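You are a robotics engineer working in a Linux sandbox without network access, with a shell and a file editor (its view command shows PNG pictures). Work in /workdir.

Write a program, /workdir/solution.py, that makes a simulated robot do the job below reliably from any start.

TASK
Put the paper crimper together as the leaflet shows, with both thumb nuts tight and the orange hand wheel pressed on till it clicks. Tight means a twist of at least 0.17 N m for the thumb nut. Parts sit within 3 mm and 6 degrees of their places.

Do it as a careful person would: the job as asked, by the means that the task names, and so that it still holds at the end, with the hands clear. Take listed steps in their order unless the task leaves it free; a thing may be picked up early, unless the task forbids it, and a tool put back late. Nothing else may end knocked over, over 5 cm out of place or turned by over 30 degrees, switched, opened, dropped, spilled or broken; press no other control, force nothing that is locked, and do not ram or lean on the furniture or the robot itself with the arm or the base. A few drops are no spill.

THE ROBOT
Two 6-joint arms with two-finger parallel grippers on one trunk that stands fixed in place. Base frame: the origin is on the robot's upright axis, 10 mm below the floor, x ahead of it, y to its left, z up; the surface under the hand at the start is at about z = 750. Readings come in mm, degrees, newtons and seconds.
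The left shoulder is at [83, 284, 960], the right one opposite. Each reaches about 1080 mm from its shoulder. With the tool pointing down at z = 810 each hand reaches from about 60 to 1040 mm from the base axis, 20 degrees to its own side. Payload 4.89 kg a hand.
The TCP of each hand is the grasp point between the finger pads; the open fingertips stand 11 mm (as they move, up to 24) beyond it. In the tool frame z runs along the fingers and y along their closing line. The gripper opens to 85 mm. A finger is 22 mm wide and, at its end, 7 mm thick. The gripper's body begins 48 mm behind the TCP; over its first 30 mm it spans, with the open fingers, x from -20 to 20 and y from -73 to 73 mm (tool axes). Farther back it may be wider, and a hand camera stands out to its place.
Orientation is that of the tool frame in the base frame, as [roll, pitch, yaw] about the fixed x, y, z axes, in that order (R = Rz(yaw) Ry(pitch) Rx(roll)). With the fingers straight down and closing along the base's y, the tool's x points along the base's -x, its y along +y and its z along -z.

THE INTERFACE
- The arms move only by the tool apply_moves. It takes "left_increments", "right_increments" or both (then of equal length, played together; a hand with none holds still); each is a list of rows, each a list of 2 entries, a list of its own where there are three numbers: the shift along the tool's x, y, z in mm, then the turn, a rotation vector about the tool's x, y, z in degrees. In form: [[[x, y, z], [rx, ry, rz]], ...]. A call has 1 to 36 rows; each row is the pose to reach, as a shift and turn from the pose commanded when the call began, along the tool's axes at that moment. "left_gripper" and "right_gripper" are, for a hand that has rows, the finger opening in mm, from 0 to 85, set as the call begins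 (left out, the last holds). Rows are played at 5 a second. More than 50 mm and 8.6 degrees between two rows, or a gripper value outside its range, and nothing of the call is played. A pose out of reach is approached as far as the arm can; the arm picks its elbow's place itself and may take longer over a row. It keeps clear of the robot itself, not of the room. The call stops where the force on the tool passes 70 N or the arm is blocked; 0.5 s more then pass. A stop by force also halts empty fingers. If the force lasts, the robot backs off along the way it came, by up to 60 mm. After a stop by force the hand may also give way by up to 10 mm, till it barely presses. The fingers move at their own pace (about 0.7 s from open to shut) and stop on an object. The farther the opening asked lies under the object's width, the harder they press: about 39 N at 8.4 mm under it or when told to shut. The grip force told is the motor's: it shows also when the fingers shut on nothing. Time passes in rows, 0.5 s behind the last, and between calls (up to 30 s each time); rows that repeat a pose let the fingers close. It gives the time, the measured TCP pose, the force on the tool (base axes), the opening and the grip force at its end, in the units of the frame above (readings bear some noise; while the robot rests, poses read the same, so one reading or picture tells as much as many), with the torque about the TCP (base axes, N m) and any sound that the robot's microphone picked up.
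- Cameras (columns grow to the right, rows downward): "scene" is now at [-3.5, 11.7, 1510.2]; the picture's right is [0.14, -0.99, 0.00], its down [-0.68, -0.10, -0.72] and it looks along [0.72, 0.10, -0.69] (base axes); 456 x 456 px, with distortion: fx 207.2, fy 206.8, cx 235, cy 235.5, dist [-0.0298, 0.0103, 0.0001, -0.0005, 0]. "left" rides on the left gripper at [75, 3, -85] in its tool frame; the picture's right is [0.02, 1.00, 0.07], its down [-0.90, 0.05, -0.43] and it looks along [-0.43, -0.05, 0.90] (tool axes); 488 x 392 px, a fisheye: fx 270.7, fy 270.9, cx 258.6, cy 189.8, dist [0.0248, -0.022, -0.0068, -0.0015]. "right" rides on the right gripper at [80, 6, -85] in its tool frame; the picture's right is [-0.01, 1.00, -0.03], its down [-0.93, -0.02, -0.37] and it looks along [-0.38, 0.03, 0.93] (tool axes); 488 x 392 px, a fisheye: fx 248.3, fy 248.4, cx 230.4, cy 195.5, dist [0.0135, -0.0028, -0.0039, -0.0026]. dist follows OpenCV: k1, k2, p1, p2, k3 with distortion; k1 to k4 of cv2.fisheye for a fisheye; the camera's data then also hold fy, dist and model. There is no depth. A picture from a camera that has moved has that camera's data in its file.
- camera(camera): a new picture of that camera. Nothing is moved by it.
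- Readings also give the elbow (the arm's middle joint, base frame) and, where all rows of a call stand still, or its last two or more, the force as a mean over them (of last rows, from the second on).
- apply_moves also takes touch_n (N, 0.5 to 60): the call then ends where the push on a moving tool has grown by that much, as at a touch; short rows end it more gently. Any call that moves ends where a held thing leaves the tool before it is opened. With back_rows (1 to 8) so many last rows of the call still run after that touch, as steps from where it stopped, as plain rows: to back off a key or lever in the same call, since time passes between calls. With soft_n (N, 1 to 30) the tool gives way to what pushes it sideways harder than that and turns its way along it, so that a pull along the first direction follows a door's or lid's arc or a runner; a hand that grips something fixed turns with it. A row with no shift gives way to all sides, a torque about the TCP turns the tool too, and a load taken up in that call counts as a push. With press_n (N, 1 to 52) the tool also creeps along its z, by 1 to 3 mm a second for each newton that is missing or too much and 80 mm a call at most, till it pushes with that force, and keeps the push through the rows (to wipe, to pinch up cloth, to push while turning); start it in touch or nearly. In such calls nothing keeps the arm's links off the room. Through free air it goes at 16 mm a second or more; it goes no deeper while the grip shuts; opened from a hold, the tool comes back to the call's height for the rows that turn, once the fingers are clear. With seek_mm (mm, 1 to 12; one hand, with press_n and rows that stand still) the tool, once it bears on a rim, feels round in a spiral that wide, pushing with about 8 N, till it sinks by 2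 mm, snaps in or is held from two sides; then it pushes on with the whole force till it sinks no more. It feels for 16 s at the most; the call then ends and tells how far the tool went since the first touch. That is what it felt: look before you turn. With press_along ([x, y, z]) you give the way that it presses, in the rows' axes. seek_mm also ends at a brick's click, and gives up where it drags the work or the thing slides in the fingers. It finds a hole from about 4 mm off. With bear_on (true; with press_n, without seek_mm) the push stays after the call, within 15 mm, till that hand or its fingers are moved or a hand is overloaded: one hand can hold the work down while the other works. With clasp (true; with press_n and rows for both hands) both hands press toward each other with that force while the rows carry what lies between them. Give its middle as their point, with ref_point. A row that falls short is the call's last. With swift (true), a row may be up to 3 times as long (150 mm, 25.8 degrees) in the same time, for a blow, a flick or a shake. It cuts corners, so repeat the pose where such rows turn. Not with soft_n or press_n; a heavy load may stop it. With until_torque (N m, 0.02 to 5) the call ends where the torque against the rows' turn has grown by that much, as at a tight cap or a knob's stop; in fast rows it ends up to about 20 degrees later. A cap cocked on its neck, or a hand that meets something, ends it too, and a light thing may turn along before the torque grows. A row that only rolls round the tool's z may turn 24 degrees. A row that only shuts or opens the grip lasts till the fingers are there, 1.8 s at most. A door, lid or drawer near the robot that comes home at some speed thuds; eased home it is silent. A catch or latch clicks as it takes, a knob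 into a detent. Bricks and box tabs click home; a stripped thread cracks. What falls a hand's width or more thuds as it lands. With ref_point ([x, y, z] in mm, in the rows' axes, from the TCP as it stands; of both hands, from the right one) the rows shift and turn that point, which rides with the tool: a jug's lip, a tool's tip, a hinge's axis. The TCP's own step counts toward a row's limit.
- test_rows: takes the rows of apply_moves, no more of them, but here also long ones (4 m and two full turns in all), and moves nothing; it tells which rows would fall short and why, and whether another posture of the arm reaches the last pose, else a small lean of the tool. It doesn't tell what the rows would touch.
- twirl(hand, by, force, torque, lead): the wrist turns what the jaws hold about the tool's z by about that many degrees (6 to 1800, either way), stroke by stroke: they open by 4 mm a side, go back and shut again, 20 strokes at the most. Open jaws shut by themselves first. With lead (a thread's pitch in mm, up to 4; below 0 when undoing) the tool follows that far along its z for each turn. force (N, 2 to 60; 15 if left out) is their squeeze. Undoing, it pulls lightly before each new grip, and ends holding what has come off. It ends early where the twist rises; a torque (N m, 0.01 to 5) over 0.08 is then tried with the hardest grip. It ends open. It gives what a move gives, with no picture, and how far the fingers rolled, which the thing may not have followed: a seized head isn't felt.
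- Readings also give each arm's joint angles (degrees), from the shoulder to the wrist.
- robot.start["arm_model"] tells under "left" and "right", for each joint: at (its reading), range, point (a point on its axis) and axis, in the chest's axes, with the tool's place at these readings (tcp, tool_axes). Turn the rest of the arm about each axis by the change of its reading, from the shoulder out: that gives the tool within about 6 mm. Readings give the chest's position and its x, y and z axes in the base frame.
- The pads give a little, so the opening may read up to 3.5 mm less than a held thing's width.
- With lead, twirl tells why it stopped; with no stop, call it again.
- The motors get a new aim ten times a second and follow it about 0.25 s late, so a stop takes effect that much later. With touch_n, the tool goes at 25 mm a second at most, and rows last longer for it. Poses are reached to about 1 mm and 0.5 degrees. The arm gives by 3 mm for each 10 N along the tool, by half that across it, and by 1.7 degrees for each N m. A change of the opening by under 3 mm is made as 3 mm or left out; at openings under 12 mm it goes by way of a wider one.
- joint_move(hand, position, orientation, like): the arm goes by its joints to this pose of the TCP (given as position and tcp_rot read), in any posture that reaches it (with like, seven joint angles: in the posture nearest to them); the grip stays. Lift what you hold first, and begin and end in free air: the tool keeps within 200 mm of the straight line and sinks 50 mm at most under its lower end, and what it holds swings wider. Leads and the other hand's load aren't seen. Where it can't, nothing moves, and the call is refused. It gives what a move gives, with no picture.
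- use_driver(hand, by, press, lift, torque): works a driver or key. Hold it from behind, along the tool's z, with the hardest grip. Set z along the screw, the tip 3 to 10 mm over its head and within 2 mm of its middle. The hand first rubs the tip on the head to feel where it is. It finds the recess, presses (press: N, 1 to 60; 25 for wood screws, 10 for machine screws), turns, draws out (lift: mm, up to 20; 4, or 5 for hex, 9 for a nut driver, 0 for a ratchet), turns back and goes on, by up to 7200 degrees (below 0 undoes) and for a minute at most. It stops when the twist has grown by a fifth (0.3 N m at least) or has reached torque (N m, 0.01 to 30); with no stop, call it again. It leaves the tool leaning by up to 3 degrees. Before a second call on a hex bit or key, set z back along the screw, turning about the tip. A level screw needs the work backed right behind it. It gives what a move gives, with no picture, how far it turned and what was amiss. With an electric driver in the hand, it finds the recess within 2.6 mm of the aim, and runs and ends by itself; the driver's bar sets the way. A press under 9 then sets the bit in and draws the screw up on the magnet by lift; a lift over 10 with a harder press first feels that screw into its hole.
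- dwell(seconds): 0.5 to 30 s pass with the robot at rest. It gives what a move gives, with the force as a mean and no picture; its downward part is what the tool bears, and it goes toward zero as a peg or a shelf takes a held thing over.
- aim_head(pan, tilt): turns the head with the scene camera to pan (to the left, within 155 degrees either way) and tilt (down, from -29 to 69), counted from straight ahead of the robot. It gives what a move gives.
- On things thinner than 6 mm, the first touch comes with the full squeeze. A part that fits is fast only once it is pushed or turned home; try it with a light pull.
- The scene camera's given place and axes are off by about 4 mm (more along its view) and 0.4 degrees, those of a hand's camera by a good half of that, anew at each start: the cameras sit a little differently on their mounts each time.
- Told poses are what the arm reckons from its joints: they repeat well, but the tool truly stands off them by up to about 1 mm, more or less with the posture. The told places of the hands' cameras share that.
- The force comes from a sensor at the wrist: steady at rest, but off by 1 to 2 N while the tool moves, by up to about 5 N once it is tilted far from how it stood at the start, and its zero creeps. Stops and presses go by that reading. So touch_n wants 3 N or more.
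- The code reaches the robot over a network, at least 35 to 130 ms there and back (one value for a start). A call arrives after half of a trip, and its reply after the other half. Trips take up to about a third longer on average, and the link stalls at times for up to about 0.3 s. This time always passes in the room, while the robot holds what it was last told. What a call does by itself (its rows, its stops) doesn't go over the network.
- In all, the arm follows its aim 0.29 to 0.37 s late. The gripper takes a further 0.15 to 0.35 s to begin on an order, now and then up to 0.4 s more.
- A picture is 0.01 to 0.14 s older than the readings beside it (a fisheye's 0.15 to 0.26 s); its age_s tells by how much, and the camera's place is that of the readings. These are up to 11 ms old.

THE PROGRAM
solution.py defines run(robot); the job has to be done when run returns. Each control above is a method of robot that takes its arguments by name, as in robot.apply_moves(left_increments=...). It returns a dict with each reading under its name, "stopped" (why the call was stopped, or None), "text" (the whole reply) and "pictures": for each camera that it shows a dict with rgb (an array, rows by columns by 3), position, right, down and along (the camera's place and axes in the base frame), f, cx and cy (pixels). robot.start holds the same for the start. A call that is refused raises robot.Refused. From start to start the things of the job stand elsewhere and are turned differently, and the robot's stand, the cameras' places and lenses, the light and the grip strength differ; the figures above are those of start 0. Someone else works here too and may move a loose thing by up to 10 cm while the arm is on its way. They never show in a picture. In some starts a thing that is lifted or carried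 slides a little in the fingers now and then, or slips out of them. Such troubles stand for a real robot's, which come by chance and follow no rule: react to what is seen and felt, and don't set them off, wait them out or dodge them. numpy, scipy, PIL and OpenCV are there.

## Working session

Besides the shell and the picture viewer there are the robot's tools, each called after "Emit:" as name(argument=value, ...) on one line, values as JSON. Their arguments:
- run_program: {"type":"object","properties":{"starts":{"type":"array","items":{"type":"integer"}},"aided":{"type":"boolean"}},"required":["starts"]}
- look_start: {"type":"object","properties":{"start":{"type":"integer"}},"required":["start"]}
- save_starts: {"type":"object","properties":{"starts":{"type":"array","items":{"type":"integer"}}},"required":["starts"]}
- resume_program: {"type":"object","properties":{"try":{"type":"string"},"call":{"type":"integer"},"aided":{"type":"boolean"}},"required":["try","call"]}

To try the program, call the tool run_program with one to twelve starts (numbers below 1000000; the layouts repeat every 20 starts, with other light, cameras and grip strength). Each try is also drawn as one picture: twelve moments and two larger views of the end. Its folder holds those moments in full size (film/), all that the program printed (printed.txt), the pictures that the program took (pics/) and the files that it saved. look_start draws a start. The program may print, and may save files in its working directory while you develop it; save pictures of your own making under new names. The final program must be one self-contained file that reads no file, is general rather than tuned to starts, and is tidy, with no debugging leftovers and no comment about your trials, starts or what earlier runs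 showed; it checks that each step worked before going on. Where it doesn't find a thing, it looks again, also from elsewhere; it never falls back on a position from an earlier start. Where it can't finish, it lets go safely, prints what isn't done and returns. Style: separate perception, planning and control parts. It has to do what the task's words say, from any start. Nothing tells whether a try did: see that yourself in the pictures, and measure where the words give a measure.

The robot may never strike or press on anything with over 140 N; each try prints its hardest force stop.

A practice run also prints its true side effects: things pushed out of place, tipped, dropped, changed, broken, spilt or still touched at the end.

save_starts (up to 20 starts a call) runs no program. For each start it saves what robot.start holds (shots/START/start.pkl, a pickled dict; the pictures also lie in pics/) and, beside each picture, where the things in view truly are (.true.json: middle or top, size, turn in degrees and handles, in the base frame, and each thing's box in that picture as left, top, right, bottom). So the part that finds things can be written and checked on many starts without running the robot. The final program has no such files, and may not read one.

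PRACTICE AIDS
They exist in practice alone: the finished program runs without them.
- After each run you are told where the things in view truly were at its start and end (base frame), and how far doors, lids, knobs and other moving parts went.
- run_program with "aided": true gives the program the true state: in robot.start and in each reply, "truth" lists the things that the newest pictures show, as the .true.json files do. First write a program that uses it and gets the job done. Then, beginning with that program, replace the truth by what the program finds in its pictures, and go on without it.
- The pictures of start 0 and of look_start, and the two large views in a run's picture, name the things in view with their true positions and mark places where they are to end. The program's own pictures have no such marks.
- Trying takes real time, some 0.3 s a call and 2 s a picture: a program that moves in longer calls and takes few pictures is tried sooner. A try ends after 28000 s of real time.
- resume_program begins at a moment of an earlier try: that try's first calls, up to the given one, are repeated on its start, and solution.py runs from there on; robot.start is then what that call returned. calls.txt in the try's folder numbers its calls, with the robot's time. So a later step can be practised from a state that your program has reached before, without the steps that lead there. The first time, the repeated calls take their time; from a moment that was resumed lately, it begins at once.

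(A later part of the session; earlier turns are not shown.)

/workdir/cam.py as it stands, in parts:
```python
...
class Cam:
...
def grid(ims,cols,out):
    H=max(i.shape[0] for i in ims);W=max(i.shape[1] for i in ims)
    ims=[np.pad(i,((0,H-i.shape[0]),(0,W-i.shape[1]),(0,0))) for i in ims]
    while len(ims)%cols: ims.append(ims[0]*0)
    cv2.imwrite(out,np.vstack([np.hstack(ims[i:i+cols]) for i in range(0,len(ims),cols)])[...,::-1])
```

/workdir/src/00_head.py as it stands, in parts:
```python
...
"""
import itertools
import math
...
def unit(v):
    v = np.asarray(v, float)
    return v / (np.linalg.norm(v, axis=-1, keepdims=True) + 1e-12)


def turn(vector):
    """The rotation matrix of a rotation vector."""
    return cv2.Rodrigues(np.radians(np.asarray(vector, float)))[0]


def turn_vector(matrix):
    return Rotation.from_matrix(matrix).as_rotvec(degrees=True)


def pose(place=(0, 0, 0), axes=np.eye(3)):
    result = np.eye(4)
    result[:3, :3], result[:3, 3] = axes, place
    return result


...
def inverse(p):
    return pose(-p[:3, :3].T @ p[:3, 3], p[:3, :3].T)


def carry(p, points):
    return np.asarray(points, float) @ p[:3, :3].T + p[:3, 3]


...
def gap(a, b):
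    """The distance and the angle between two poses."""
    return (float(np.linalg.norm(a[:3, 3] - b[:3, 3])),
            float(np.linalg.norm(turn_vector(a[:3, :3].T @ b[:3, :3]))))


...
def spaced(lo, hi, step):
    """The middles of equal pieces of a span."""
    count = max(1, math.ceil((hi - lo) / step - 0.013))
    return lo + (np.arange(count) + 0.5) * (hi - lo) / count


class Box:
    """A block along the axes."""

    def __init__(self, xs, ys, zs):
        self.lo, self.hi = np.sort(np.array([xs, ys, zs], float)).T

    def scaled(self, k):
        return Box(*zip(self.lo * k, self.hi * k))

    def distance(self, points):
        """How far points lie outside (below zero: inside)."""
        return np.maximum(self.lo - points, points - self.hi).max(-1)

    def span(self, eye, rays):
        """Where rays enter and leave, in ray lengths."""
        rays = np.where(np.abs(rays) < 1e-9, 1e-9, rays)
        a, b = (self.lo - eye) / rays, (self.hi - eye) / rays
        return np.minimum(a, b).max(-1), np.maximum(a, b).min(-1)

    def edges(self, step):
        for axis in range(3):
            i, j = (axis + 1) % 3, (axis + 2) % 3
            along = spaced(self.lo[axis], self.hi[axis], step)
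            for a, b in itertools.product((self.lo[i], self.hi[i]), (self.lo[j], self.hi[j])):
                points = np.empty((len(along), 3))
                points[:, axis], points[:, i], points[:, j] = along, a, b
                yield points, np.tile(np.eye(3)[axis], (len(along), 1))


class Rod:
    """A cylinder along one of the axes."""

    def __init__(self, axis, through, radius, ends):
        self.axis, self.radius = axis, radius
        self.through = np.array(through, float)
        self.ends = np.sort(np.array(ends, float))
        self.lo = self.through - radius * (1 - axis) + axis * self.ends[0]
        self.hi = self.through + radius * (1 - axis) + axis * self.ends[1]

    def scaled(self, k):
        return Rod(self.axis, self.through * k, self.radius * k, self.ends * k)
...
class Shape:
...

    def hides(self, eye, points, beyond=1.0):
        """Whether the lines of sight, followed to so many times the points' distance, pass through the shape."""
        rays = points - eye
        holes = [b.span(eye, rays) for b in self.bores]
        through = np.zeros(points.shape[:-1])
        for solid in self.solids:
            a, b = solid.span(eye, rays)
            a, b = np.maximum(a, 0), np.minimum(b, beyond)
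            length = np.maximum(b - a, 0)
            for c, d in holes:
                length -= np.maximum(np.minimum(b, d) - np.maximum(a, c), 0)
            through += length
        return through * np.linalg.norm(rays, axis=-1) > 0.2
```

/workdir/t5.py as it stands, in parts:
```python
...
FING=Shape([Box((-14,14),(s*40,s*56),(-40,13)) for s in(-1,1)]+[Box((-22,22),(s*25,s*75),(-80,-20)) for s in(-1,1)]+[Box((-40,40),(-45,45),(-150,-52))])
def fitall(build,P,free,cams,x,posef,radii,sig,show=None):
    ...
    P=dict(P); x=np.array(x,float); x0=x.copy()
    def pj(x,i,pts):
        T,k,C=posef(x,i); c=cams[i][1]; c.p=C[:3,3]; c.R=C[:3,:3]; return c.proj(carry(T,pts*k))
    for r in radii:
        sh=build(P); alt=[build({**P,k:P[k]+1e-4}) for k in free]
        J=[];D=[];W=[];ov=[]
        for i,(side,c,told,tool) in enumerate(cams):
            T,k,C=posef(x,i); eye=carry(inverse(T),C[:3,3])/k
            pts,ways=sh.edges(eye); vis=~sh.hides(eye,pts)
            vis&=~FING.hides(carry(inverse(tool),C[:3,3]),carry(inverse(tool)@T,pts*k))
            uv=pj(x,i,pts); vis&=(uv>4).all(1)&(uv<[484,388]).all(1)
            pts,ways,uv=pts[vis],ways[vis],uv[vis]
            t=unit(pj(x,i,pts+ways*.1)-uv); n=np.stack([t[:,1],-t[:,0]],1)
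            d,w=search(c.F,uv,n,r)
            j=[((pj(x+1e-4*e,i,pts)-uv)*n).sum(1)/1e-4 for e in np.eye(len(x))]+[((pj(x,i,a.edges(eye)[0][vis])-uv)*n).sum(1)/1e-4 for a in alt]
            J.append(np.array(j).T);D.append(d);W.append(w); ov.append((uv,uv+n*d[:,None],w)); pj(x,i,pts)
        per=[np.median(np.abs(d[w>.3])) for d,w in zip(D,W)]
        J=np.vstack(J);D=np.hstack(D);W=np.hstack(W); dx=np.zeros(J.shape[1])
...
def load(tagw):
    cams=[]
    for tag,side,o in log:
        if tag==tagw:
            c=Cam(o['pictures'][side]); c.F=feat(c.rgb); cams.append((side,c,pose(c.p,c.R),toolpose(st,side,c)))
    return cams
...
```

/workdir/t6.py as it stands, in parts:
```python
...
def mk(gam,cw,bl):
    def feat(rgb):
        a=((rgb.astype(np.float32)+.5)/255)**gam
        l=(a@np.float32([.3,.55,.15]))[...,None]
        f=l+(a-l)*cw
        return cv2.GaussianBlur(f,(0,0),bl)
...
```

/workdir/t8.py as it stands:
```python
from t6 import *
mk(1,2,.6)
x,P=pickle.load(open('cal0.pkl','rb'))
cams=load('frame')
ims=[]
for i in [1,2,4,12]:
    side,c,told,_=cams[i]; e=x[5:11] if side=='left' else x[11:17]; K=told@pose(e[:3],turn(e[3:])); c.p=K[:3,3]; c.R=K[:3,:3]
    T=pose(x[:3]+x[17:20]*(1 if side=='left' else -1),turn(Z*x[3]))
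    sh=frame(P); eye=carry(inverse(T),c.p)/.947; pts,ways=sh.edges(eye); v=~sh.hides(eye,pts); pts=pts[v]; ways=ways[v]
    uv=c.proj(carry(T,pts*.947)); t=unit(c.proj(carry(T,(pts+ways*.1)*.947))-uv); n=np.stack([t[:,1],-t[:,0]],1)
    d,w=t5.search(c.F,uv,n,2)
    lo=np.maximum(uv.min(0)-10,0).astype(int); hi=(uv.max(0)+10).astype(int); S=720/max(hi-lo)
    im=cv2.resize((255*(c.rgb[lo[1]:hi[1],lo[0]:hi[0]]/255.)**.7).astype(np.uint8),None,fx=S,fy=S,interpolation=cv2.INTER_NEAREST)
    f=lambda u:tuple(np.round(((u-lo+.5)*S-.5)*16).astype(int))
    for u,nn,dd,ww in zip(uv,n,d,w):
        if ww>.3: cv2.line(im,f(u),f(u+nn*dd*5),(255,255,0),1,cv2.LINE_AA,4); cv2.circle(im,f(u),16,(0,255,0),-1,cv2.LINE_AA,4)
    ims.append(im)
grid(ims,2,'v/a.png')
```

View /workdir/v/a.png

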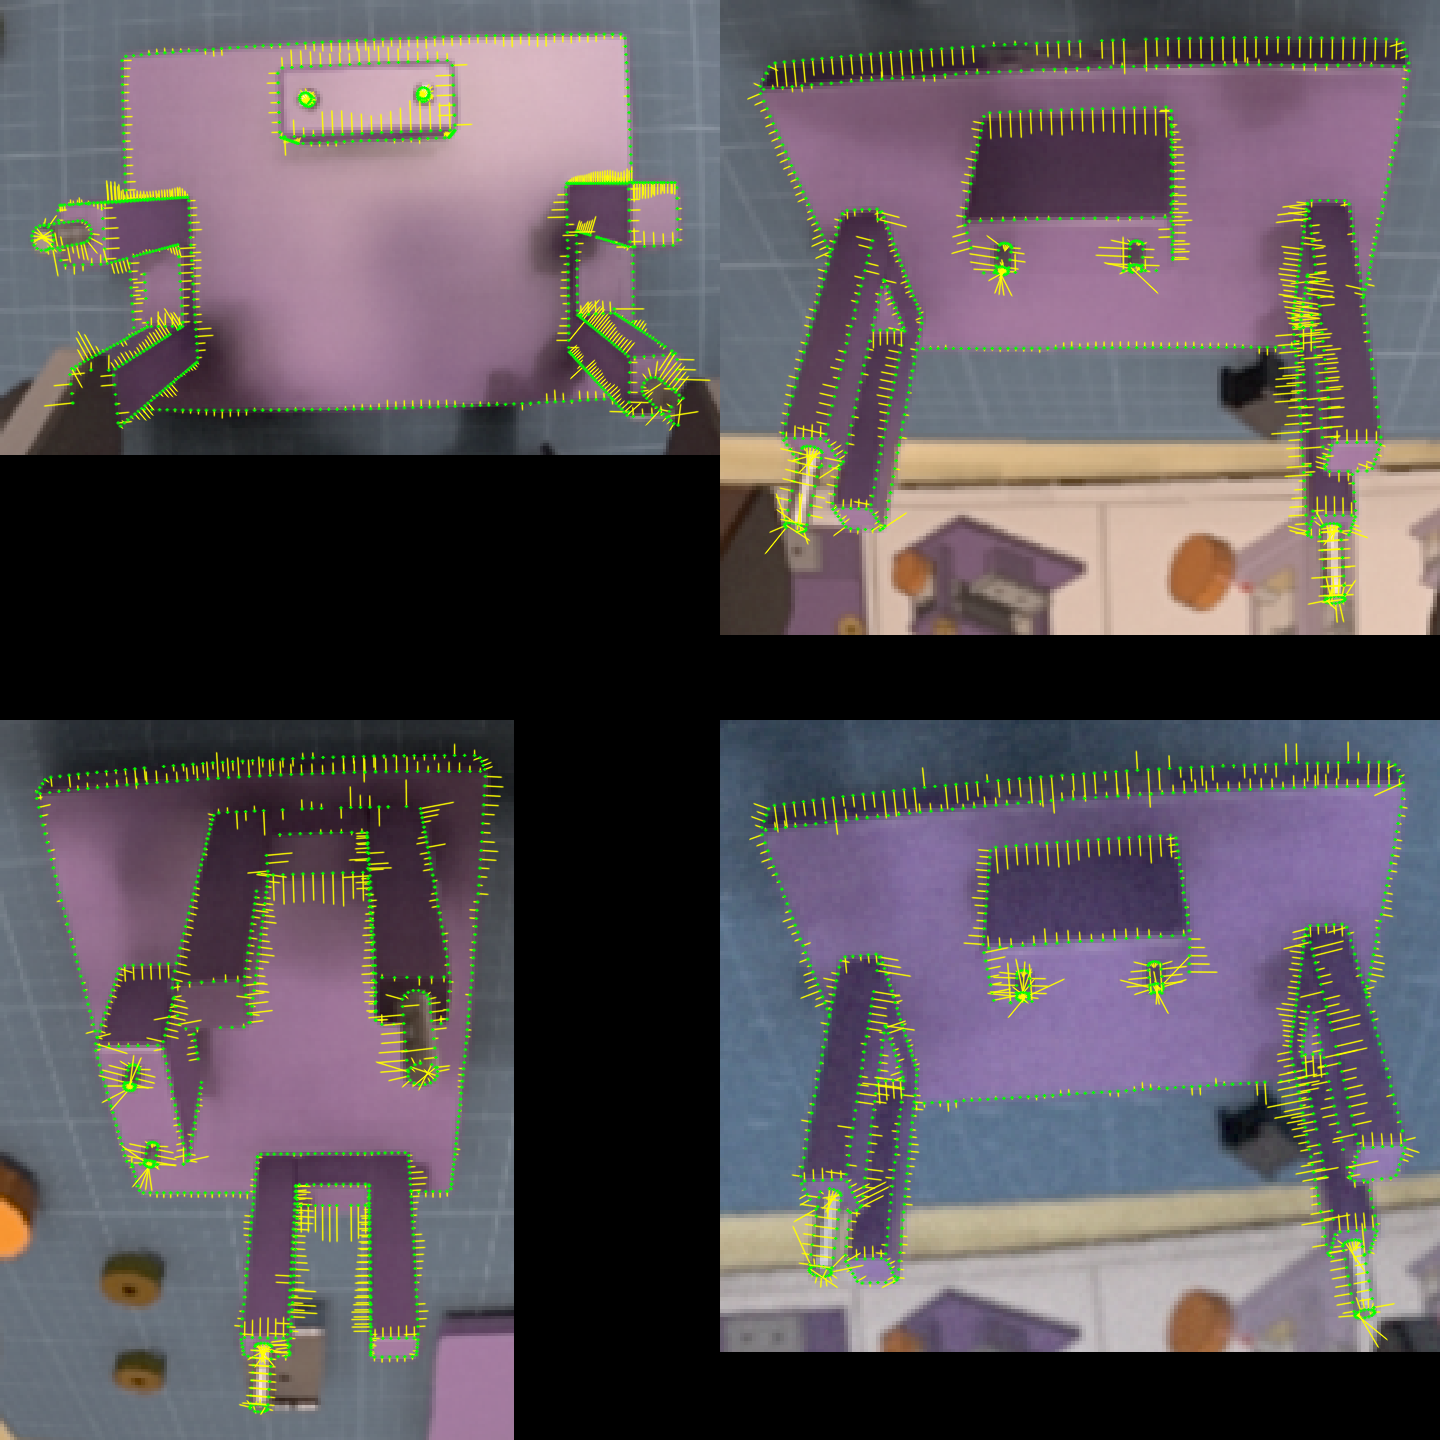

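```bash
cd /workdir; cat > xb.py <<'E'
import pickle
np.set_printoptions(precision=2,suppress=True,linewidth=160)
DOWN=np.diag([-1.,1,-1])
LOG=[]
class A:
    def __init__(s,robot,side):
        s.r=robot; s.side=side; s.take(robot.start)
        c=robot.camera(camera=side)['pictures'][side]
        s.M=inverse(s.T)@pose(c['position'],np.array([c['right'],c['down'],c['along']]).T)
    def take(s,o):
        s.o=o; s.T=pose(o[s.side+'_position'],Rotation.from_euler('xyz',o[s.side+'_tcp_rot'],degrees=True).as_matrix()); s.f=np.array(o[s.side+'_wrist_force']); s.w=o[s.side+'_grip_width']
    def rep(s,tag):
        o=s.o; ex=[l for l in o['text'].split('\n') if not l.startswith(('left_','right_','chest','head pan','t:')) and 'joints allow' not in l]
        print(tag,o['t'],s.T[:3,3],o[s.side+'_tcp_rot'],'f',s.f,'m',o[s.side+'_moment'],'w',s.w,o[s.side+'_finger_force'],ex)
    def go(s,p,R=None,grip=None,step=40,hold=1,**kw):
        G=pose(p,s.T[:3,:3] if R is None else R); D=inverse(s.T)@G; d=D[:3,3]; rv=turn_vector(D[:3,:3])
        n=max(1,math.ceil(np.linalg.norm(d)/step),math.ceil(np.linalg.norm(rv)/8))
        rows=[[(d*(i+1)/n).tolist(),(rv*(i+1)/n).tolist()] for i in range(n)]
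        rows+=[rows[-1]]*hold
        a={s.side+'_increments':rows}
        if grip is not None: a[s.side+'_gripper']=grip
        s.take(s.r.apply_moves(**a,**kw))
        if s.o['stopped'] or gap(s.T,G)[0]>3: s.rep('SHORT')
    def by(s,d,**kw): s.go(s.T[:3,3]+d,**kw)
    def grip(s,w): s.go(s.T[:3,3],grip=w,hold=0)
    def snap(s,tag):
        o=s.r.camera(camera=s.side); o['tool']=s.T.copy(); o['w']=s.w; LOG.append((tag,s.side,o))
    def look(s,pt,dist,Rt,tag,up=0):
        al=s.M[:3,:3]@turn(X*up)@Z
        s.go(np.array(pt)-Rt@(s.M[:3,3]+al*dist),Rt,hold=3); s.snap(tag)
def O(yaw,tilt=0): return turn(Z*yaw)@turn(Y*tilt)@DOWN
E
cat src/00_head.py xb.py > solution.py; cat >> solution.py <<'E'
def run(robot):
    T=robot.start['truth']
    get=lambda n,i=0:[t for t in T if t['name']==n][i]
    L=A(robot,'left'); R=A(robot,'right')
    F=pose([606.9,60.7,761.7],turn(Z*-85.8)); k=.947
    W=lambda *p:carry(F,np.array(p)*k)
    R.go([500,-400,1000],DOWN)
    # fingers against the board at several openings
    L.go([500,235,830],DOWN)
    for w in (85,60,45,30,18,0):
        L.grip(w); L.rep('grip'); L.go(L.T[:3,3]); L.snap('fingers')
    L.go([500,235,795],DOWN); L.rep('over')
    L.by([0,0,-20],step=1,touch_n=4); L.rep('touch')
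    L.take(robot.dwell(seconds=.5)); L.rep('dwell')
    for i in range(3): L.by([0,0,-1],hold=2); L.rep('push')
    for i in range(5): L.by([0,0,1],hold=2); L.rep('pull')
    L.go([560,150,950],DOWN)
    # close views of the posts: the fingers hang beyond the frame
    L.go(W(-60,60,150),O(4))
    for tp,Q in [((-60,55,75),O(4,0)),((-60,70,80),O(4,0)),((-60,95,75),O(4,0))]:
        L.go(W(*tp),Q,hold=3); L.snap('post')
    L.go(W(-60,60,150),O(4)); L.go(W(-20,0,150),O(-86))
    for tp,Q in [((-30,0,75),O(-86,0)),((0,0,70),O(-86,0)),((20,0,70),O(-86,0))]:
        L.go(W(*tp),Q,hold=3); L.snap('post')
    # is the frame fixed?
    L.go(W(-35,18,80),O(-86,0)); L.by(F[:3,:3]@[-20,0,0],step=1,touch_n=25); L.rep('side'); L.by(F[:3,:3]@[15,0,0])
    L.go(W(-20,0,200),O(-86))
    L.go([520,200,950],O(-90,-75),grip=85); L.rep('viewer')
    cam=L.T@L.M; spot=carry(cam,[0,-40,150]); print('spot',spot)
    for n,i,w,yaw in [('hand wheel',0,60,0),('thumb nut',1,40,0),('feed plate',0,50,91),('crimper bridge',0,66,96),]:
        t=get(n,i); c=np.array(t['centre']); z=t['foot_top_z'][0]+25
        R.go([c[0],c[1],900],O(yaw),grip=w); R.go([c[0],c[1],z+15],O(yaw)); R.go([c[0],c[1],z],O(yaw),touch_n=5)
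        R.grip(0); R.rep('got '+n); R.by([0,0,60],hold=3); R.snap('held'); R.by([0,0,100])
        R.go(spot+[0,-25,30],O(yaw if yaw>45 else 90,-40),hold=3); L.snap('under')
        R.go(spot+[0,-25,30],O(yaw if yaw>45 else 90,-75),hold=3); L.snap('under')
        R.go([c[0],c[1],950],O(yaw)); R.go([c[0],c[1],z+15],O(yaw)); R.go([c[0],c[1],z],O(yaw),touch_n=5); R.grip(w); R.by([0,0,120])
    pickle.dump((robot.start,LOG),open('log.pkl','wb'))
E
```

```text
(no output)
```

Emit:
run_program(starts=[0], aided=true)

```text
start 0: the program ran to its end; ended at 174 s after 118 calls; force stops 0; side effects: none; picture: runs/005_start0/film.png
truly, at the start (base frame, mm): brass bearing middle [504.0, 306.0, 768.0], turned 89.0 degrees; brass bearing middle [450.0, 8.0, 768.0], turned 163.0 degrees; white bearing middle [499.0, 165.0, 773.0], turned -143.0 degrees; white bearing middle [440.0, 115.0, 773.0], turned -56.0 degrees; black bearing middle [467.0, 74.0, 769.0], turned -26.0 degrees; black bearing middle [672.0, 114.0, 769.0], turned -48.0 degrees; long roller middle [595.0, 271.0, 776.0], turned 4.0 degrees; short roller middle [661.0, 283.0, 772.0], turned -25.0 degrees; crimper bridge middle [689.0, -156.0, 772.0], turned -84.0 degrees; feed plate middle [596.0, -120.0, 773.0], turned -89.0 degrees; hand wheel middle [489.0, -26.0, 771.0], turned -61.0 degrees; thumb nut middle [538.0, -70.0, 768.0], turned 70.0 degrees; thumb nut middle [532.0, -145.0, 768.0], turned -26.0 degrees; crimper frame middle [593.0, 60.0, 808.0], turned -86.0 degrees; blue project board middle [569.0, 58.0, 764.0], turned -86.0 degrees; leaflet middle [861.0, 76.0, 883.0], turned -81.0 degrees
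truly, at the end (base frame, mm): brass bearing middle [504.0, 306.0, 768.0], turned 89.0 degrees; brass bearing middle [450.0, 9.0, 768.0], turned 163.0 degrees; white bearing middle [499.0, 166.0, 773.0], turned -143.0 degrees; white bearing middle [440.0, 115.0, 773.0], turned -56.0 degrees; black bearing middle [467.0, 74.0, 769.0], turned -26.0 degrees; black bearing middle [672.0, 114.0, 769.0], turned -48.0 degrees; long roller middle [595.0, 271.0, 776.0], turned 4.0 degrees; short roller middle [661.0, 283.0, 772.0], turned -25.0 degrees; crimper bridge middle [689.0, -156.0, 772.0], turned -84.0 degrees; feed plate middle [596.0, -120.0, 773.0], turned -89.0 degrees; hand wheel middle [489.0, -26.0, 771.0], turned -61.0 degrees; thumb nut middle [538.0, -70.0, 768.0], turned 70.0 degrees; thumb nut middle [531.0, -135.0, 768.0], turned -23.0 degrees; crimper frame middle [594.0, 69.0, 808.0], turned -83.0 degrees; blue project board middle [569.0, 58.0, 764.0], turned -86.0 degrees; leaflet middle [861.0, 76.0, 883.0], turned -81.0 degrees
830. ] [-180.0, 0.0, -180.0] f [ 0.4 -0.5  0. ] m [0.06, 0.08, 0.01] w 18.4 0.1 []
grip 19.2 [500.1 235.3 830. ] [-180.0, 0.0, -180.0] f [ 0.4 -0.8  0.3] m [0.12, 0.07, 0.01] w 0.0 29.3 []
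over 21.6 [500.1 235.  795.2] [-180.0, 0.0, -180.0] f [-0.4  0.   0. ] m [0.02, -0.05, 0.01] w 0.0 28.4 []
SHORT 24.8 [500.2 235.2 785.4] [-180.0, 0.0, -180.0] f [ 0.8 -0.7  0.8] m [0.11, 0.08, 0.0] w 0.0 29.1 ["stopped in row 13 (left hand): the force on the tool changed by as much as was asked; the commanded pose now lies on the row's line, as far along as the tool got"]
touch 24.8 [500.2 235.2 785.4] [-180.0, 0.0, -180.0] f [ 0.8 -0.7  0.8] m [0.11, 0.08, 0.0] w 0.0 29.1 ["stopped in row 13 (left hand): the force on the tool changed by as much as was asked; the commanded pose now lies on the row's line, as far along as the tool got"]
dwell 25.9 [500.1 235.2 785.4] [-180.0, 0.0, -180.0] f [ 0.6 -0.7  0.2] m [0.12, 0.1, 0.0] w 0.0 28.7 []
push 27.3 [500.1 235.2 785.4] [-180.0, 0.0, -180.0] f [ 0.1 -0.7  2.8] m [0.13, 0.11, 0.03] w 0.0 29.3 []
push 28.6 [500.1 235.2 785.4] [-180.0, 0.0, -180.0] f [-0.7 -0.5  5.7] m [0.13, 0.1, 0.02] w 0.0 28.9 []
push 30.0 [500.1 235.2 785.4] [-180.0, 0.0, -180.0] f [-1.2 -0.1  8.3] m [0.11, 0.16, 0.01] w 0.0 28.8 []
pull 31.4 [500.1 235.2 785.4] [-180.0, 0.0, -180.0] f [-0.5 -0.3  5.7] m [0.12, 0.14, 0.01] w 0.0 29.2 []
pull 32.7 [500.1 235.2 785.4] [-180.0, 0.0, -180.0] f [ 0.1 -0.7  3.1] m [0.14, 0.12, 0.0] w 0.0 29.0 []
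pull 34.1 [500.1 235.2 785.4] [-180.0, 0.0, -180.0] f [ 0.7 -0.7  0.3] m [0.1, 0.1, 0.01] w 0.0 28.5 []
pull 35.6 [500.2 235.3 786.2] [-180.0, 0.0, -180.0] f [ 0.6 -0.6 -0.1] m [0.11, 0.09, 0.0] w 0.0 29.1 []
pull 36.9 [500.2 235.1 787.4] [-180.0, 0.0, -180.0] f [ 0.6 -0.8 -0.1] m [0.13, 0.09, -0.01] w 0.0 29.1 []
side 61.8 [619.8 112.3 838.1] [179.9, -0.1, 93.8] f [ 0.5 -5.7  1.3] m [0.06, 0.02, 0.03] w 0.0 28.7 []
viewer 67.4 [520.8 199.9 949.8] [-179.5, 74.7, 90.5] f [-0.1 -0.3  3.2] m [0.47, 0.01, 0.03] w 85.2 0.1 []
spot [513.18 147.48 886.47]
got hand wheel 75.8 [488.7 -25.5 786.3] [-180.0, 0.0, 180.0] f [ 0.3 -0.2  0.4] m [0.05, 0.06, 0.01] w 39.3 38.5 []
got thumb nut 102.3 [ 532.3 -145.1  786.1] [-179.8, -0.1, 179.9] f [0.  0.1 0.4] m [-0.01, -0.01, 0.02] w 21.9 38.5 []
got feed plate 131.2 [ 595.5 -119.6  793. ] [-180.0, -0.1, -88.9] f [ 0.3 -0.5  0.2] m [0.08, 0.04, 0.0] w 32.0 38.3 []
got crimper bridge 155.9 [ 689.  -155.9  792.9] [180.0, 0.1, -84.0] f [-0.3 -0.2  0.7] m [0.11, 0.03, 0.02] w 49.1 38.7 []
```

```bash
cd /workdir
cat > t9.py <<'E'
from cam import *
st,log=pickle.load(open('runs/005_start0/log.pkl','rb'))
g=lambda t,s,gm=.7:[cv2.resize((255*(o['pictures'][side]['rgb'][::-1,::-1]/255)**gm).astype(np.uint8),None,fx=s,fy=s,interpolation=cv2.INTER_CUBIC) for tag,side,o in log if tag==t]
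grid([i[100:,60:-60] for i in g('post',1.6)],3,'v/a.png'); grid(g('under',.9)+g('held',.9),4,'v/b.png')
E
python3 t9.py
```

```text
(no output)
```

View /workdir/v/a.png

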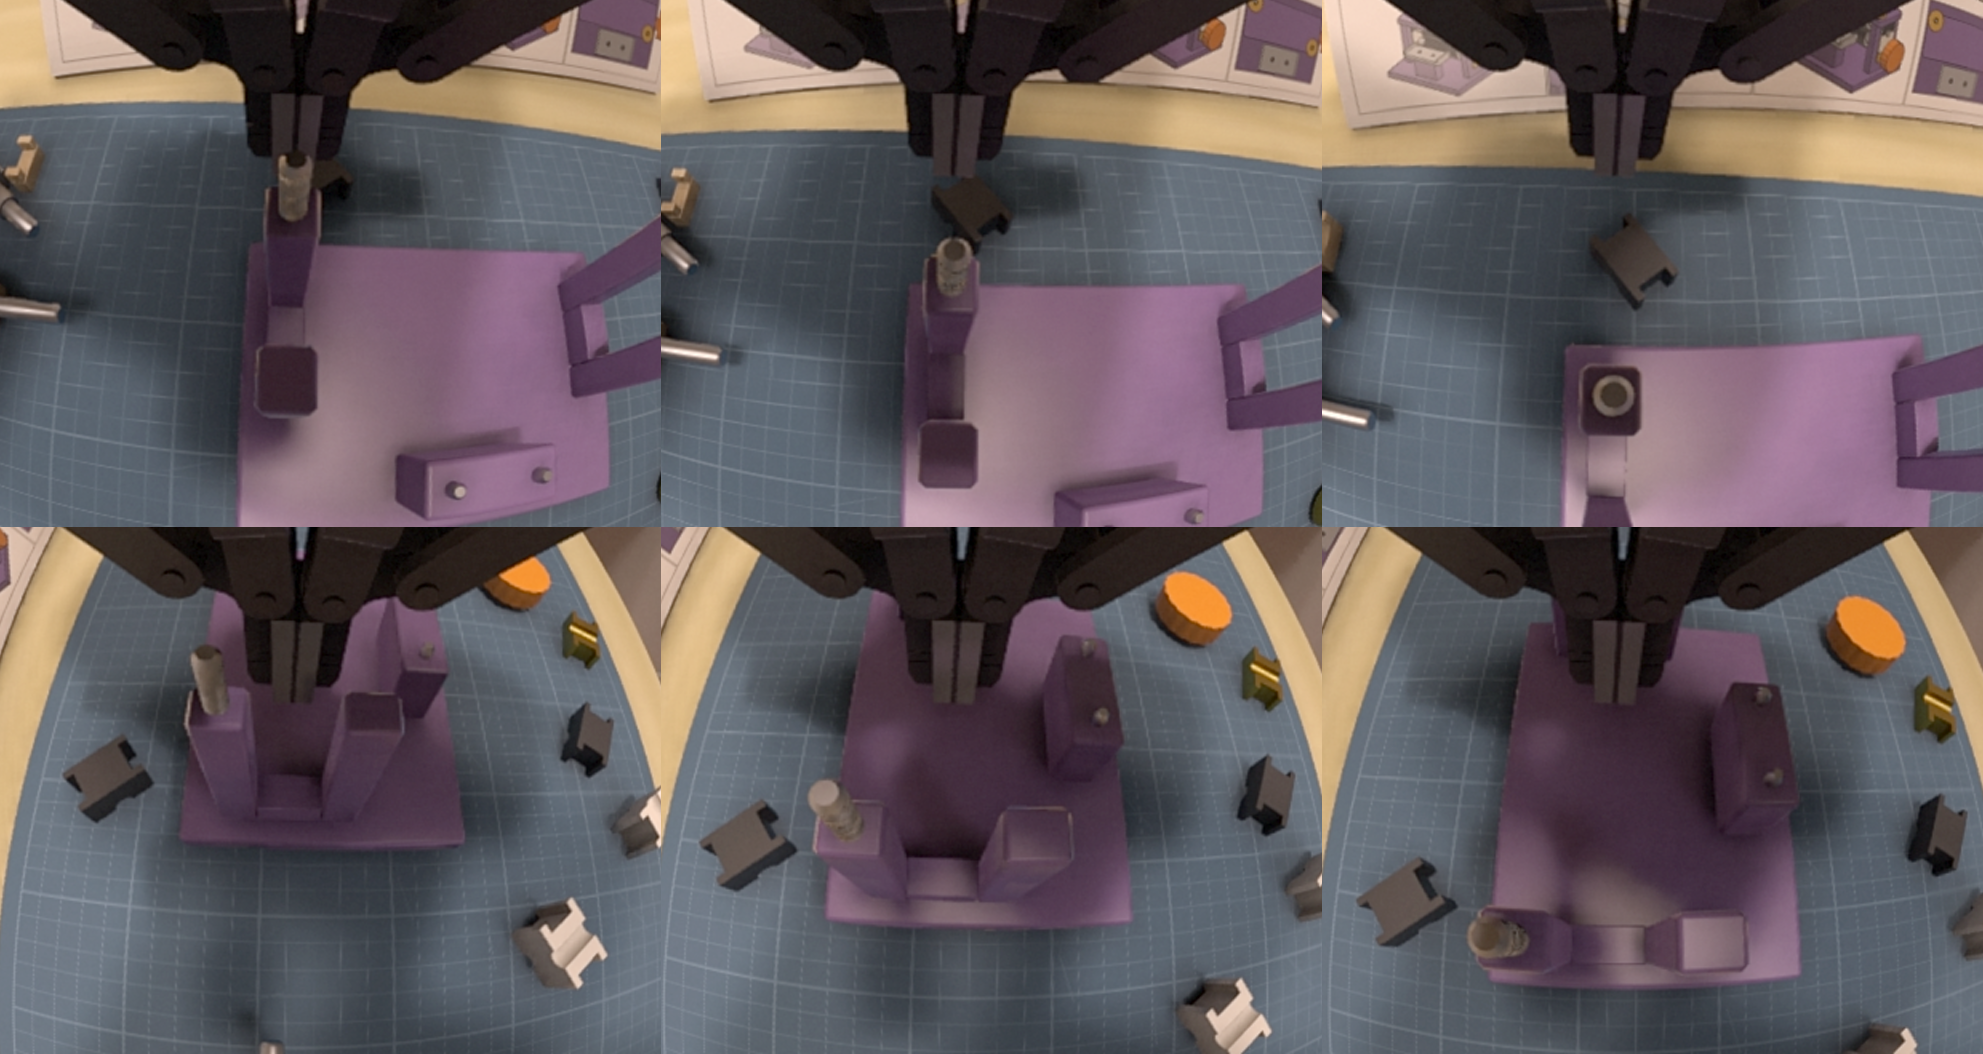

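View /workdir/v/b.png

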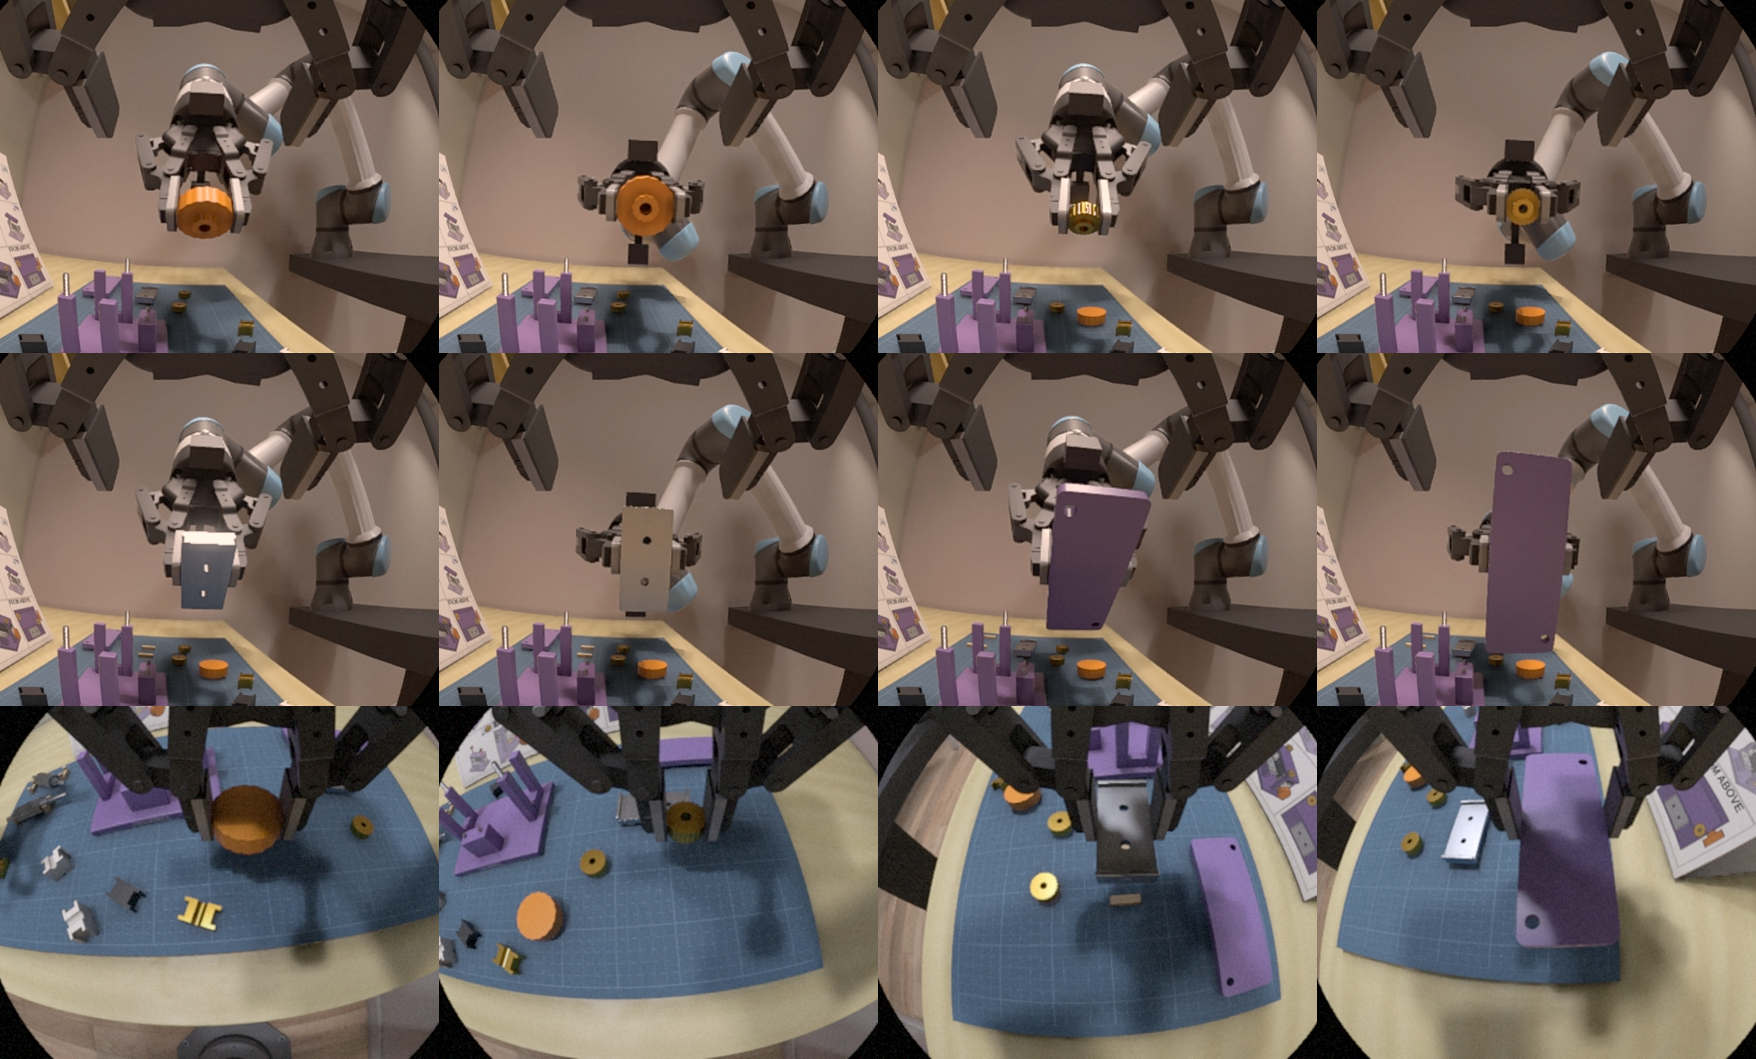

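```bash
cd /workdir; python3 - <<'E'
s=open('src/00_head.py').read()
a=s.index('class Box:'); 
s=s[:a]+'''class Box:
    """A block along the axes, its edges rounded by a small radius."""

    def __init__(self, xs, ys, zs, rounding=0.0):
        self.lo, self.hi = np.sort(np.array([xs, ys, zs], float)).T
        self.rounding = rounding

    def scaled(self, k):
        return Box(*zip(self.lo * k, self.hi * k), self.rounding * k)

    def distance(self, points):
        """How far points lie outside (below zero: inside)."""
        return np.maximum(self.lo - points, points - self.hi).max(-1)

    def span(self, eye, rays):
        """Where rays enter and leave, in ray lengths."""
        rays = np.where(np.abs(rays) < 1e-9, 1e-9, rays)
        a, b = (self.lo - eye) / rays, (self.hi - eye) / rays
        return np.minimum(a, b).max(-1), np.maximum(a, b).min(-1)

    def edges(self, step):
        """For each edge: points, their direction, and their offset from the rounding's axis."""
        for axis in range(3):
            i, j = (axis + 1) % 3, (axis + 2) % 3
            along = spaced(self.lo[axis], self.hi[axis], step)
            for a, b in itertools.product((-1, 1), repeat=2):
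                out = a * np.eye(3)[i] + b * np.eye(3)[j]
                rows = np.tile([np.where(out > 0, self.hi, self.lo), np.eye(3)[axis], out * self.rounding],
                               (len(along), 1, 1))
                rows[:, 0, axis] = along
                yield rows


class Rod:
    """A cylinder along one of the axes."""

    def __init__(self, axis, through, radius, ends):
        self.axis, self.radius = axis, radius
        self.through = np.array(through, float)
        self.ends = np.sort(np.array(ends, float))
        self.lo = self.through - radius * (1 - axis) + axis * self.ends[0]
        self.hi = self.through + radius * (1 - axis) + axis * self.ends[1]

    def scaled(self, k):
        return Rod(self.axis, self.through * k, self.radius * k, self.ends * k)

    def distance(self, points):
        along = points @ self.axis
        across = np.linalg.norm((points - self.through) * (1 - self.axis), axis=-1)
        return np.maximum(across - self.radius, np.maximum(self.ends[0] - along, along - self.ends[1]))

    def span(self, eye, rays):
        start, way = (eye - self.through) * (1 - self.axis), rays * (1 - self.axis)
        a, b = (way * way).sum(-1) + 1e-12, way @ start
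        root = np.sqrt(np.maximum(b * b - a * (start @ start - self.radius ** 2), 0))
        along = rays @ self.axis
        along = np.where(np.abs(along) < 1e-9, 1e-9, along)
        first, last = ((end - eye @ self.axis) / along for end in self.ends)
        return (np.maximum((-b - root) / a, np.minimum(first, last)),
                np.minimum((-b + root) / a, np.maximum(first, last)))

    def edges(self, step):
        u, v = np.roll(self.axis, 1), np.roll(self.axis, 2)
        angles = spaced(0, 2 * np.pi, min(step / self.radius, 0.4))[:, None]
        ring = np.cos(angles) * u + np.sin(angles) * v
        for end in self.ends:
            points = self.through + self.axis * end + self.radius * ring
            yield np.stack([points, np.cross(self.axis, ring), 0 * ring], 1)

    def lines(self, directions, step):
        """Lines along the mantle, in these directions from the axis."""
        along = spaced(*self.ends, step)[:, None] * self.axis
        for direction in directions:
            yield np.stack([self.through + self.radius * direction + along, 0 * along + self.axis, 0 * along], 1)

    def outline(self, eye, step):
        to_eye = (eye - self.through) * (1 - self.axis)
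        cos = min(self.radius / (np.linalg.norm(to_eye) + 1e-9), 1.0)
        side = np.cross(self.axis, unit(to_eye)) * math.sqrt(1 - cos * cos)
        return self.lines([unit(to_eye) * cos + side, unit(to_eye) * cos - side], step)


class Shape:
    """Boxes and rods joined, less some bores, with points along the edges that result."""

    def __init__(self, solids, bores=(), step=1.5):
        self.solids, self.bores, self.step = list(solids), list(bores), step
        self.lo = np.min([s.lo for s in self.solids], 0)
        self.hi = np.max([s.hi for s in self.solids], 0)
        self.reach = float(np.linalg.norm(np.maximum(-self.lo, self.hi)))

    def scaled(self, k):
        return Shape([s.scaled(k) for s in self.solids], [b.scaled(k) for b in self.bores], self.step * k)

    def distance(self, points):
        return np.min([s.distance(points) for s in self.solids], 0)

    def contains(self, points):
        inside = self.distance(points) < 0
        for bore in self.bores:
            inside &= bore.distance(points) > 0
        return inside

    @functools.cached_property
    def creases(self):
        """Those edges of the solids and bores at which the whole shape has a corner."""
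        pieces = [e for s in self.solids + self.bores for e in s.edges(self.step)]
        for bore in self.bores:
            pieces += bore.lines([np.roll(bore.axis, 1), -np.roll(bore.axis, 1)], self.step)
        rows = np.vstack(pieces)
        u = unit(np.cross(rows[:, 1], [0.31, 0.53, 0.79]))
        v = np.cross(rows[:, 1], u)
        filled = np.mean([self.contains(rows[:, 0] + 0.1 * (math.cos(a) * u + math.sin(a) * v))
                          for a in spaced(0, 2 * np.pi, np.pi / 8)], 0)
        return rows[np.abs(np.abs(filled - 0.5) - 0.25) < 0.14]

    def edges(self, eye):
        """Points on the edges and outlines as this eye sees them, their directions, and which are in sight."""
        outlines = [line for s in self.solids if isinstance(s, Rod) for line in s.outline(eye, self.step)]
        corners, ways, bulges = np.vstack([self.creases] + outlines).transpose(1, 0, 2)
        diagonal = unit(bulges)
        grazing = unit(np.cross(ways, corners - eye))
        match = (grazing * diagonal).sum(1, keepdims=True)
        shown = np.where(np.abs(match) > math.sqrt(0.5), grazing * np.sign(match), diagonal)
        points = corners - bulges + shown * np.abs(bulges).max(1, keepdims=True)
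        return points, ways, ~self.hides(eye, corners)

'''+s[s.index('    def hides(self'):]
s=s.replace('import itertools','import functools\nimport itertools')
open('src/00_head.py','w').write(s)
t=open('t5.py').read().replace("pts,ways=sh.edges(eye); vis=~sh.hides(eye,pts)","pts,ways,vis=sh.edges(eye)").replace("vis&=~FING.hides","vis&=~getattr(c,'fing',FING).hides")
open('t5.py','w').write(t)
E
cat > t10.py <<'E'
from t6 import *
def frame(p):
    s=[Box((-75,75),(p['y0'],p['y0']+108),(0,p['hb']),p['rb'])]
    for sx in(-1,1):
        xs=(sx*p['xi'],sx*p['xo'])
        for sy in(-1,1): s.append(Box(xs,(sy*p['yi'],sy*p['yo']),(p['hb'],p['ht']),p['rp']))
        s.append(Box((sx*p['si'],sx*p['so']),(-p['yi'],p['yi']),(p['hb'],p['hs']),p['rs']))
        s.append(Rod(Z,(sx*p['sx'],-sx*p['sy'],0),3,(p['ht'],p['st'])))
        s.append(Rod(Z,(sx*p['px'],p['py'],0),2.3,(p['ph'],p['pt'])))
    s.append(Box((-p['pw'],p['pw']),(p['p0'],p['p1']),(p['hb'],p['ph']),p['rq']))
    return Shape(s,step=2.5)
st5,log5=pickle.load(open('runs/005_start0/log.pkl','rb'))
def load5(tagw):
    cams=[]
    for tag,side,o in log5:
        if tag==tagw:
            c=Cam(o['pictures'][side]); c.F=t5.feat(c.rgb); cams.append((side,c,pose(c.p,c.R),o['tool']))
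            if o['w']<80: c.fing=Shape([Box((-12,12),(s*o['w']/2,s*(o['w']/2+15)),(-60,25)) for s in(-1,1)])
    return cams
if __name__=='__main__':
  P1=dict(y0=-68,hb=10,xi=54.5,xo=66.5,si=54.6,so=66.4,yi=11,yo=25,ht=79,hs=23,sx=60.5,sy=18,st=98.5,px=14,py=-47,ph=44,pt=49,pw=22,p0=-56,p1=-38,rb=1.5,rp=1,rs=.5,rq=1.5)
  for gam,cw in[(.6,1.5),(1.5,1.5),(2.2,1.5),(1,1.5)]:
    mk(gam,cw,.6)
    cams=load('frame')+load5('post')
    def posef(x,i):
        e=x[5:11] if cams[i][0]=='left' else x[11:17]
        off=x[17:20]*(1 if cams[i][0]=='left' else -1)
        if len(x)>20: off=off+x[20+4*i:23+4*i]
        return pose(x[:3]+off,turn(Z*(x[3]+(x[23+4*i] if len(x)>20 else 0)))),x[4]/100,cams[i][2]@pose(e[:3],turn(e[3:]))
    x=np.r_[606.8,60.7,761.7,-85.8,94.7,np.zeros(15)]; sig=[9,9,9,9,1]+[2,2,2,.3,.3,.3]*2+[1,1,1]
    print(gam,cw)
    x,P,ims=fitall(frame,P1,list(P1),cams,x,posef,[4,3,2,2,1.5,1.5,1.5,1.5,1.5],sig)
    print(x); print({k:round(float(v),2) for k,v in P.items()})
  pickle.dump((x,P),open('cal0.pkl','wb'))
  x,P,ims=fitall(frame,P,list(P1),cams,np.r_[x,np.zeros(104)],posef,[2,1.5,1.5],sig+[.5]*104,520)
  print(x[:20]);print(x[20:].reshape(-1,4).T);print({k:round(float(v),2) for k,v in P.items()})
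E
time python3 t10.py
```

```text
0.6 1.5
med [0.36 0.47 0.32 0.34 0.33 0.46 0.36 0.34 0.43 0.49 0.42 0.3  0.32 0.36 0.46 0.36 0.45 0.4  0.28 0.38 0.44 0.39 0.33 0.46 0.44 0.43]
[606.88  60.75 763.65 -85.7   94.18  -1.34  -0.04   0.6   -0.16   0.3    0.33  -0.37   1.5    0.07  -0.03   0.22   0.07   0.34  -0.16   0.23]
{'y0': -68.18, 'hb': 8.7, 'xi': 54.92, 'xo': 66.16, 'si': 54.18, 'so': 67.08, 'yi': 11.21, 'yo': 24.77, 'ht': 77.82, 'hs': 23.76, 'sx': 60.49, 'sy': 18.06, 'st': 96.52, 'px': 14.03, 'py': -47.38, 'ph': 44.13, 'pt': 44.22, 'pw': 22.32, 'p0': -56.62, 'p1': -38.31, 'rb': -0.06, 'rp': 1.12, 'rs': 1.93, 'rq': 3.28}
1.5 1.5
med [0.42 0.48 0.35 0.35 0.34 0.42 0.36 0.3  0.45 0.46 0.41 0.33 0.31 0.35 0.52 0.36 0.41 0.34 0.28 0.36 0.4  0.4  0.33 0.45 0.46 0.45]
[606.85  60.76 763.56 -85.73  93.51  -1.26  -0.12   0.59  -0.19   0.28   0.33  -0.34   1.23   0.17  -0.1    0.2    0.11   0.34  -0.11   0.29]
{'y0': -68.25, 'hb': 8.67, 'xi': 55.06, 'xo': 66.88, 'si': 54.6, 'so': 67.38, 'yi': 11.19, 'yo': 25.19, 'ht': 78.88, 'hs': 24.14, 'sx': 60.9, 'sy': 18.2, 'st': 97.42, 'px': 13.89, 'py': -47.8, 'ph': 44.31, 'pt': 47.39, 'pw': 22.71, 'p0': -57.02, 'p1': -38.62, 'rb': -0.98, 'rp': 1.8, 'rs': 1.8, 'rq': 3.22}
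2.2 1.5
med [0.42 0.48 0.35 0.35 0.34 0.41 0.36 0.24 0.42 0.47 0.41 0.34 0.3  0.35 0.57 0.4  0.41 0.33 0.31 0.39 0.36 0.38 0.33 0.44 0.51 0.49]
[606.85  60.76 763.39 -85.74  93.18  -1.16  -0.23   0.69  -0.22   0.26   0.32  -0.41   1.07   0.38  -0.14   0.22   0.13   0.34  -0.11   0.3 ]
{'y0': -68.26, 'hb': 8.83, 'xi': 55.02, 'xo': 67.27, 'si': 54.72, 'so': 67.5, 'yi': 11.16, 'yo': 25.42, 'ht': 79.46, 'hs': 24.53, 'sx': 61.1, 'sy': 18.3, 'st': 97.93, 'px': 14.08, 'py': -47.68, 'ph': 44.37, 'pt': 48.54, 'pw': 22.57, 'p0': -57.1, 'p1': -38.73, 'rb': -1.17, 'rp': 2.29, 'rs': 1.96, 'rq': 2.47}
1 1.5
med [0.39 0.48 0.34 0.35 0.34 0.43 0.35 0.34 0.44 0.48 0.41 0.33 0.32 0.35 0.49 0.36 0.43 0.37 0.28 0.37 0.42 0.42 0.38 0.45 0.44 0.42]
[606.88  60.75 763.73 -85.74  93.73  -1.23  -0.01   0.59  -0.17   0.26   0.35  -0.36   1.37   0.16  -0.07   0.21   0.12   0.34  -0.13   0.28]
{'y0': -68.25, 'hb': 8.56, 'xi': 55.14, 'xo': 66.5, 'si': 54.42, 'so': 67.38, 'yi': 11.23, 'yo': 24.98, 'ht': 78.27, 'hs': 23.91, 'sx': 60.75, 'sy': 18.18, 'st': 97.01, 'px': 13.86, 'py': -47.74, 'ph': 44.29, 'pt': 46.58, 'pw': 22.5, 'p0': -56.84, 'p1': -38.54, 'rb': -0.75, 'rp': 1.25, 'rs': 1.99, 'rq': 3.15}
med [0.33 0.37 0.27 0.31 0.33 0.43 0.32 0.33 0.39 0.47 0.4  0.29 0.31 0.32 0.46 0.36 0.39 0.35 0.26 0.36 0.39 0.41 0.33 0.44 0.42 0.46]
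[606.83  60.81 763.32 -85.73  94.    -1.33  -0.12   0.95  -0.15   0.3    0.34  -0.4    1.68   0.46   0.03   0.24   0.11   0.35  -0.18   0.25]
[[ 0.24 -0.29  0.19 -0.16  0.05 -0.03 -0.12 -0.08 -0.09  0.06  0.11  0.03 -0.01  0.11  0.06  0.12 -0.34 -0.02 -0.06  0.01  0.14  0.05  0.04  0.    0.03 -0.03]
 [-0.17  0.27 -0.24  0.11  0.12  0.01  0.14 -0.17 -0.2   0.05 -0.01 -0.08 -0.09 -0.01  0.29  0.   -0.11 -0.06  0.17 -0.11 -0.06  0.06  0.07 -0.03  0.02  0.01]
 [-0.24 -0.44  0.04  0.36  0.06  0.06 -0.22  0.27 -0.17 -0.23 -0.09 -0.27  0.13  0.35  0.25 -0.18 -0.15  0.23 -0.22 -0.04 -0.05 -0.09 -0.09  0.38  0.15  0.18]
 [-0.02 -0.05  0.02 -0.07 -0.06  0.05  0.04  0.08 -0.21 -0.15 -0.05  0.    0.09  0.04  0.04  0.02 -0.05  0.16  0.05  0.   -0.03  0.08  0.01 -0.08  0.06  0.04]]
{'y0': -68.18, 'hb': 8.81, 'xi': 54.87, 'xo': 66.25, 'si': 54.26, 'so': 67.03, 'yi': 11.19, 'yo': 24.88, 'ht': 78.22, 'hs': 24.04, 'sx': 60.46, 'sy': 18.12, 'st': 96.83, 'px': 14.0, 'py': -47.5, 'ph': 44.23, 'pt': 45.07, 'pw': 22.47, 'p0': -56.73, 'p1': -38.35, 'rb': 0.01, 'rp': 1.28, 'rs': 1.86, 'rq': 3.33}
real	1m12.762s
user	1m17.359s
sys	0m0.400s
```

```bash
cd /workdir; sed -i 's/from t6 import/from t10 import/; s/pts,ways=sh.edges(eye); v=~sh.hides(eye,pts)/pts,ways,v=sh.edges(eye)/; s/cams=load(.frame.)/cams=load("frame")+load5("post")/; s/\[1,2,4,12\]/[2,24]/; s/S=720/S=850/' t8.py; python3 t8.py
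```

```text
(no output)
```

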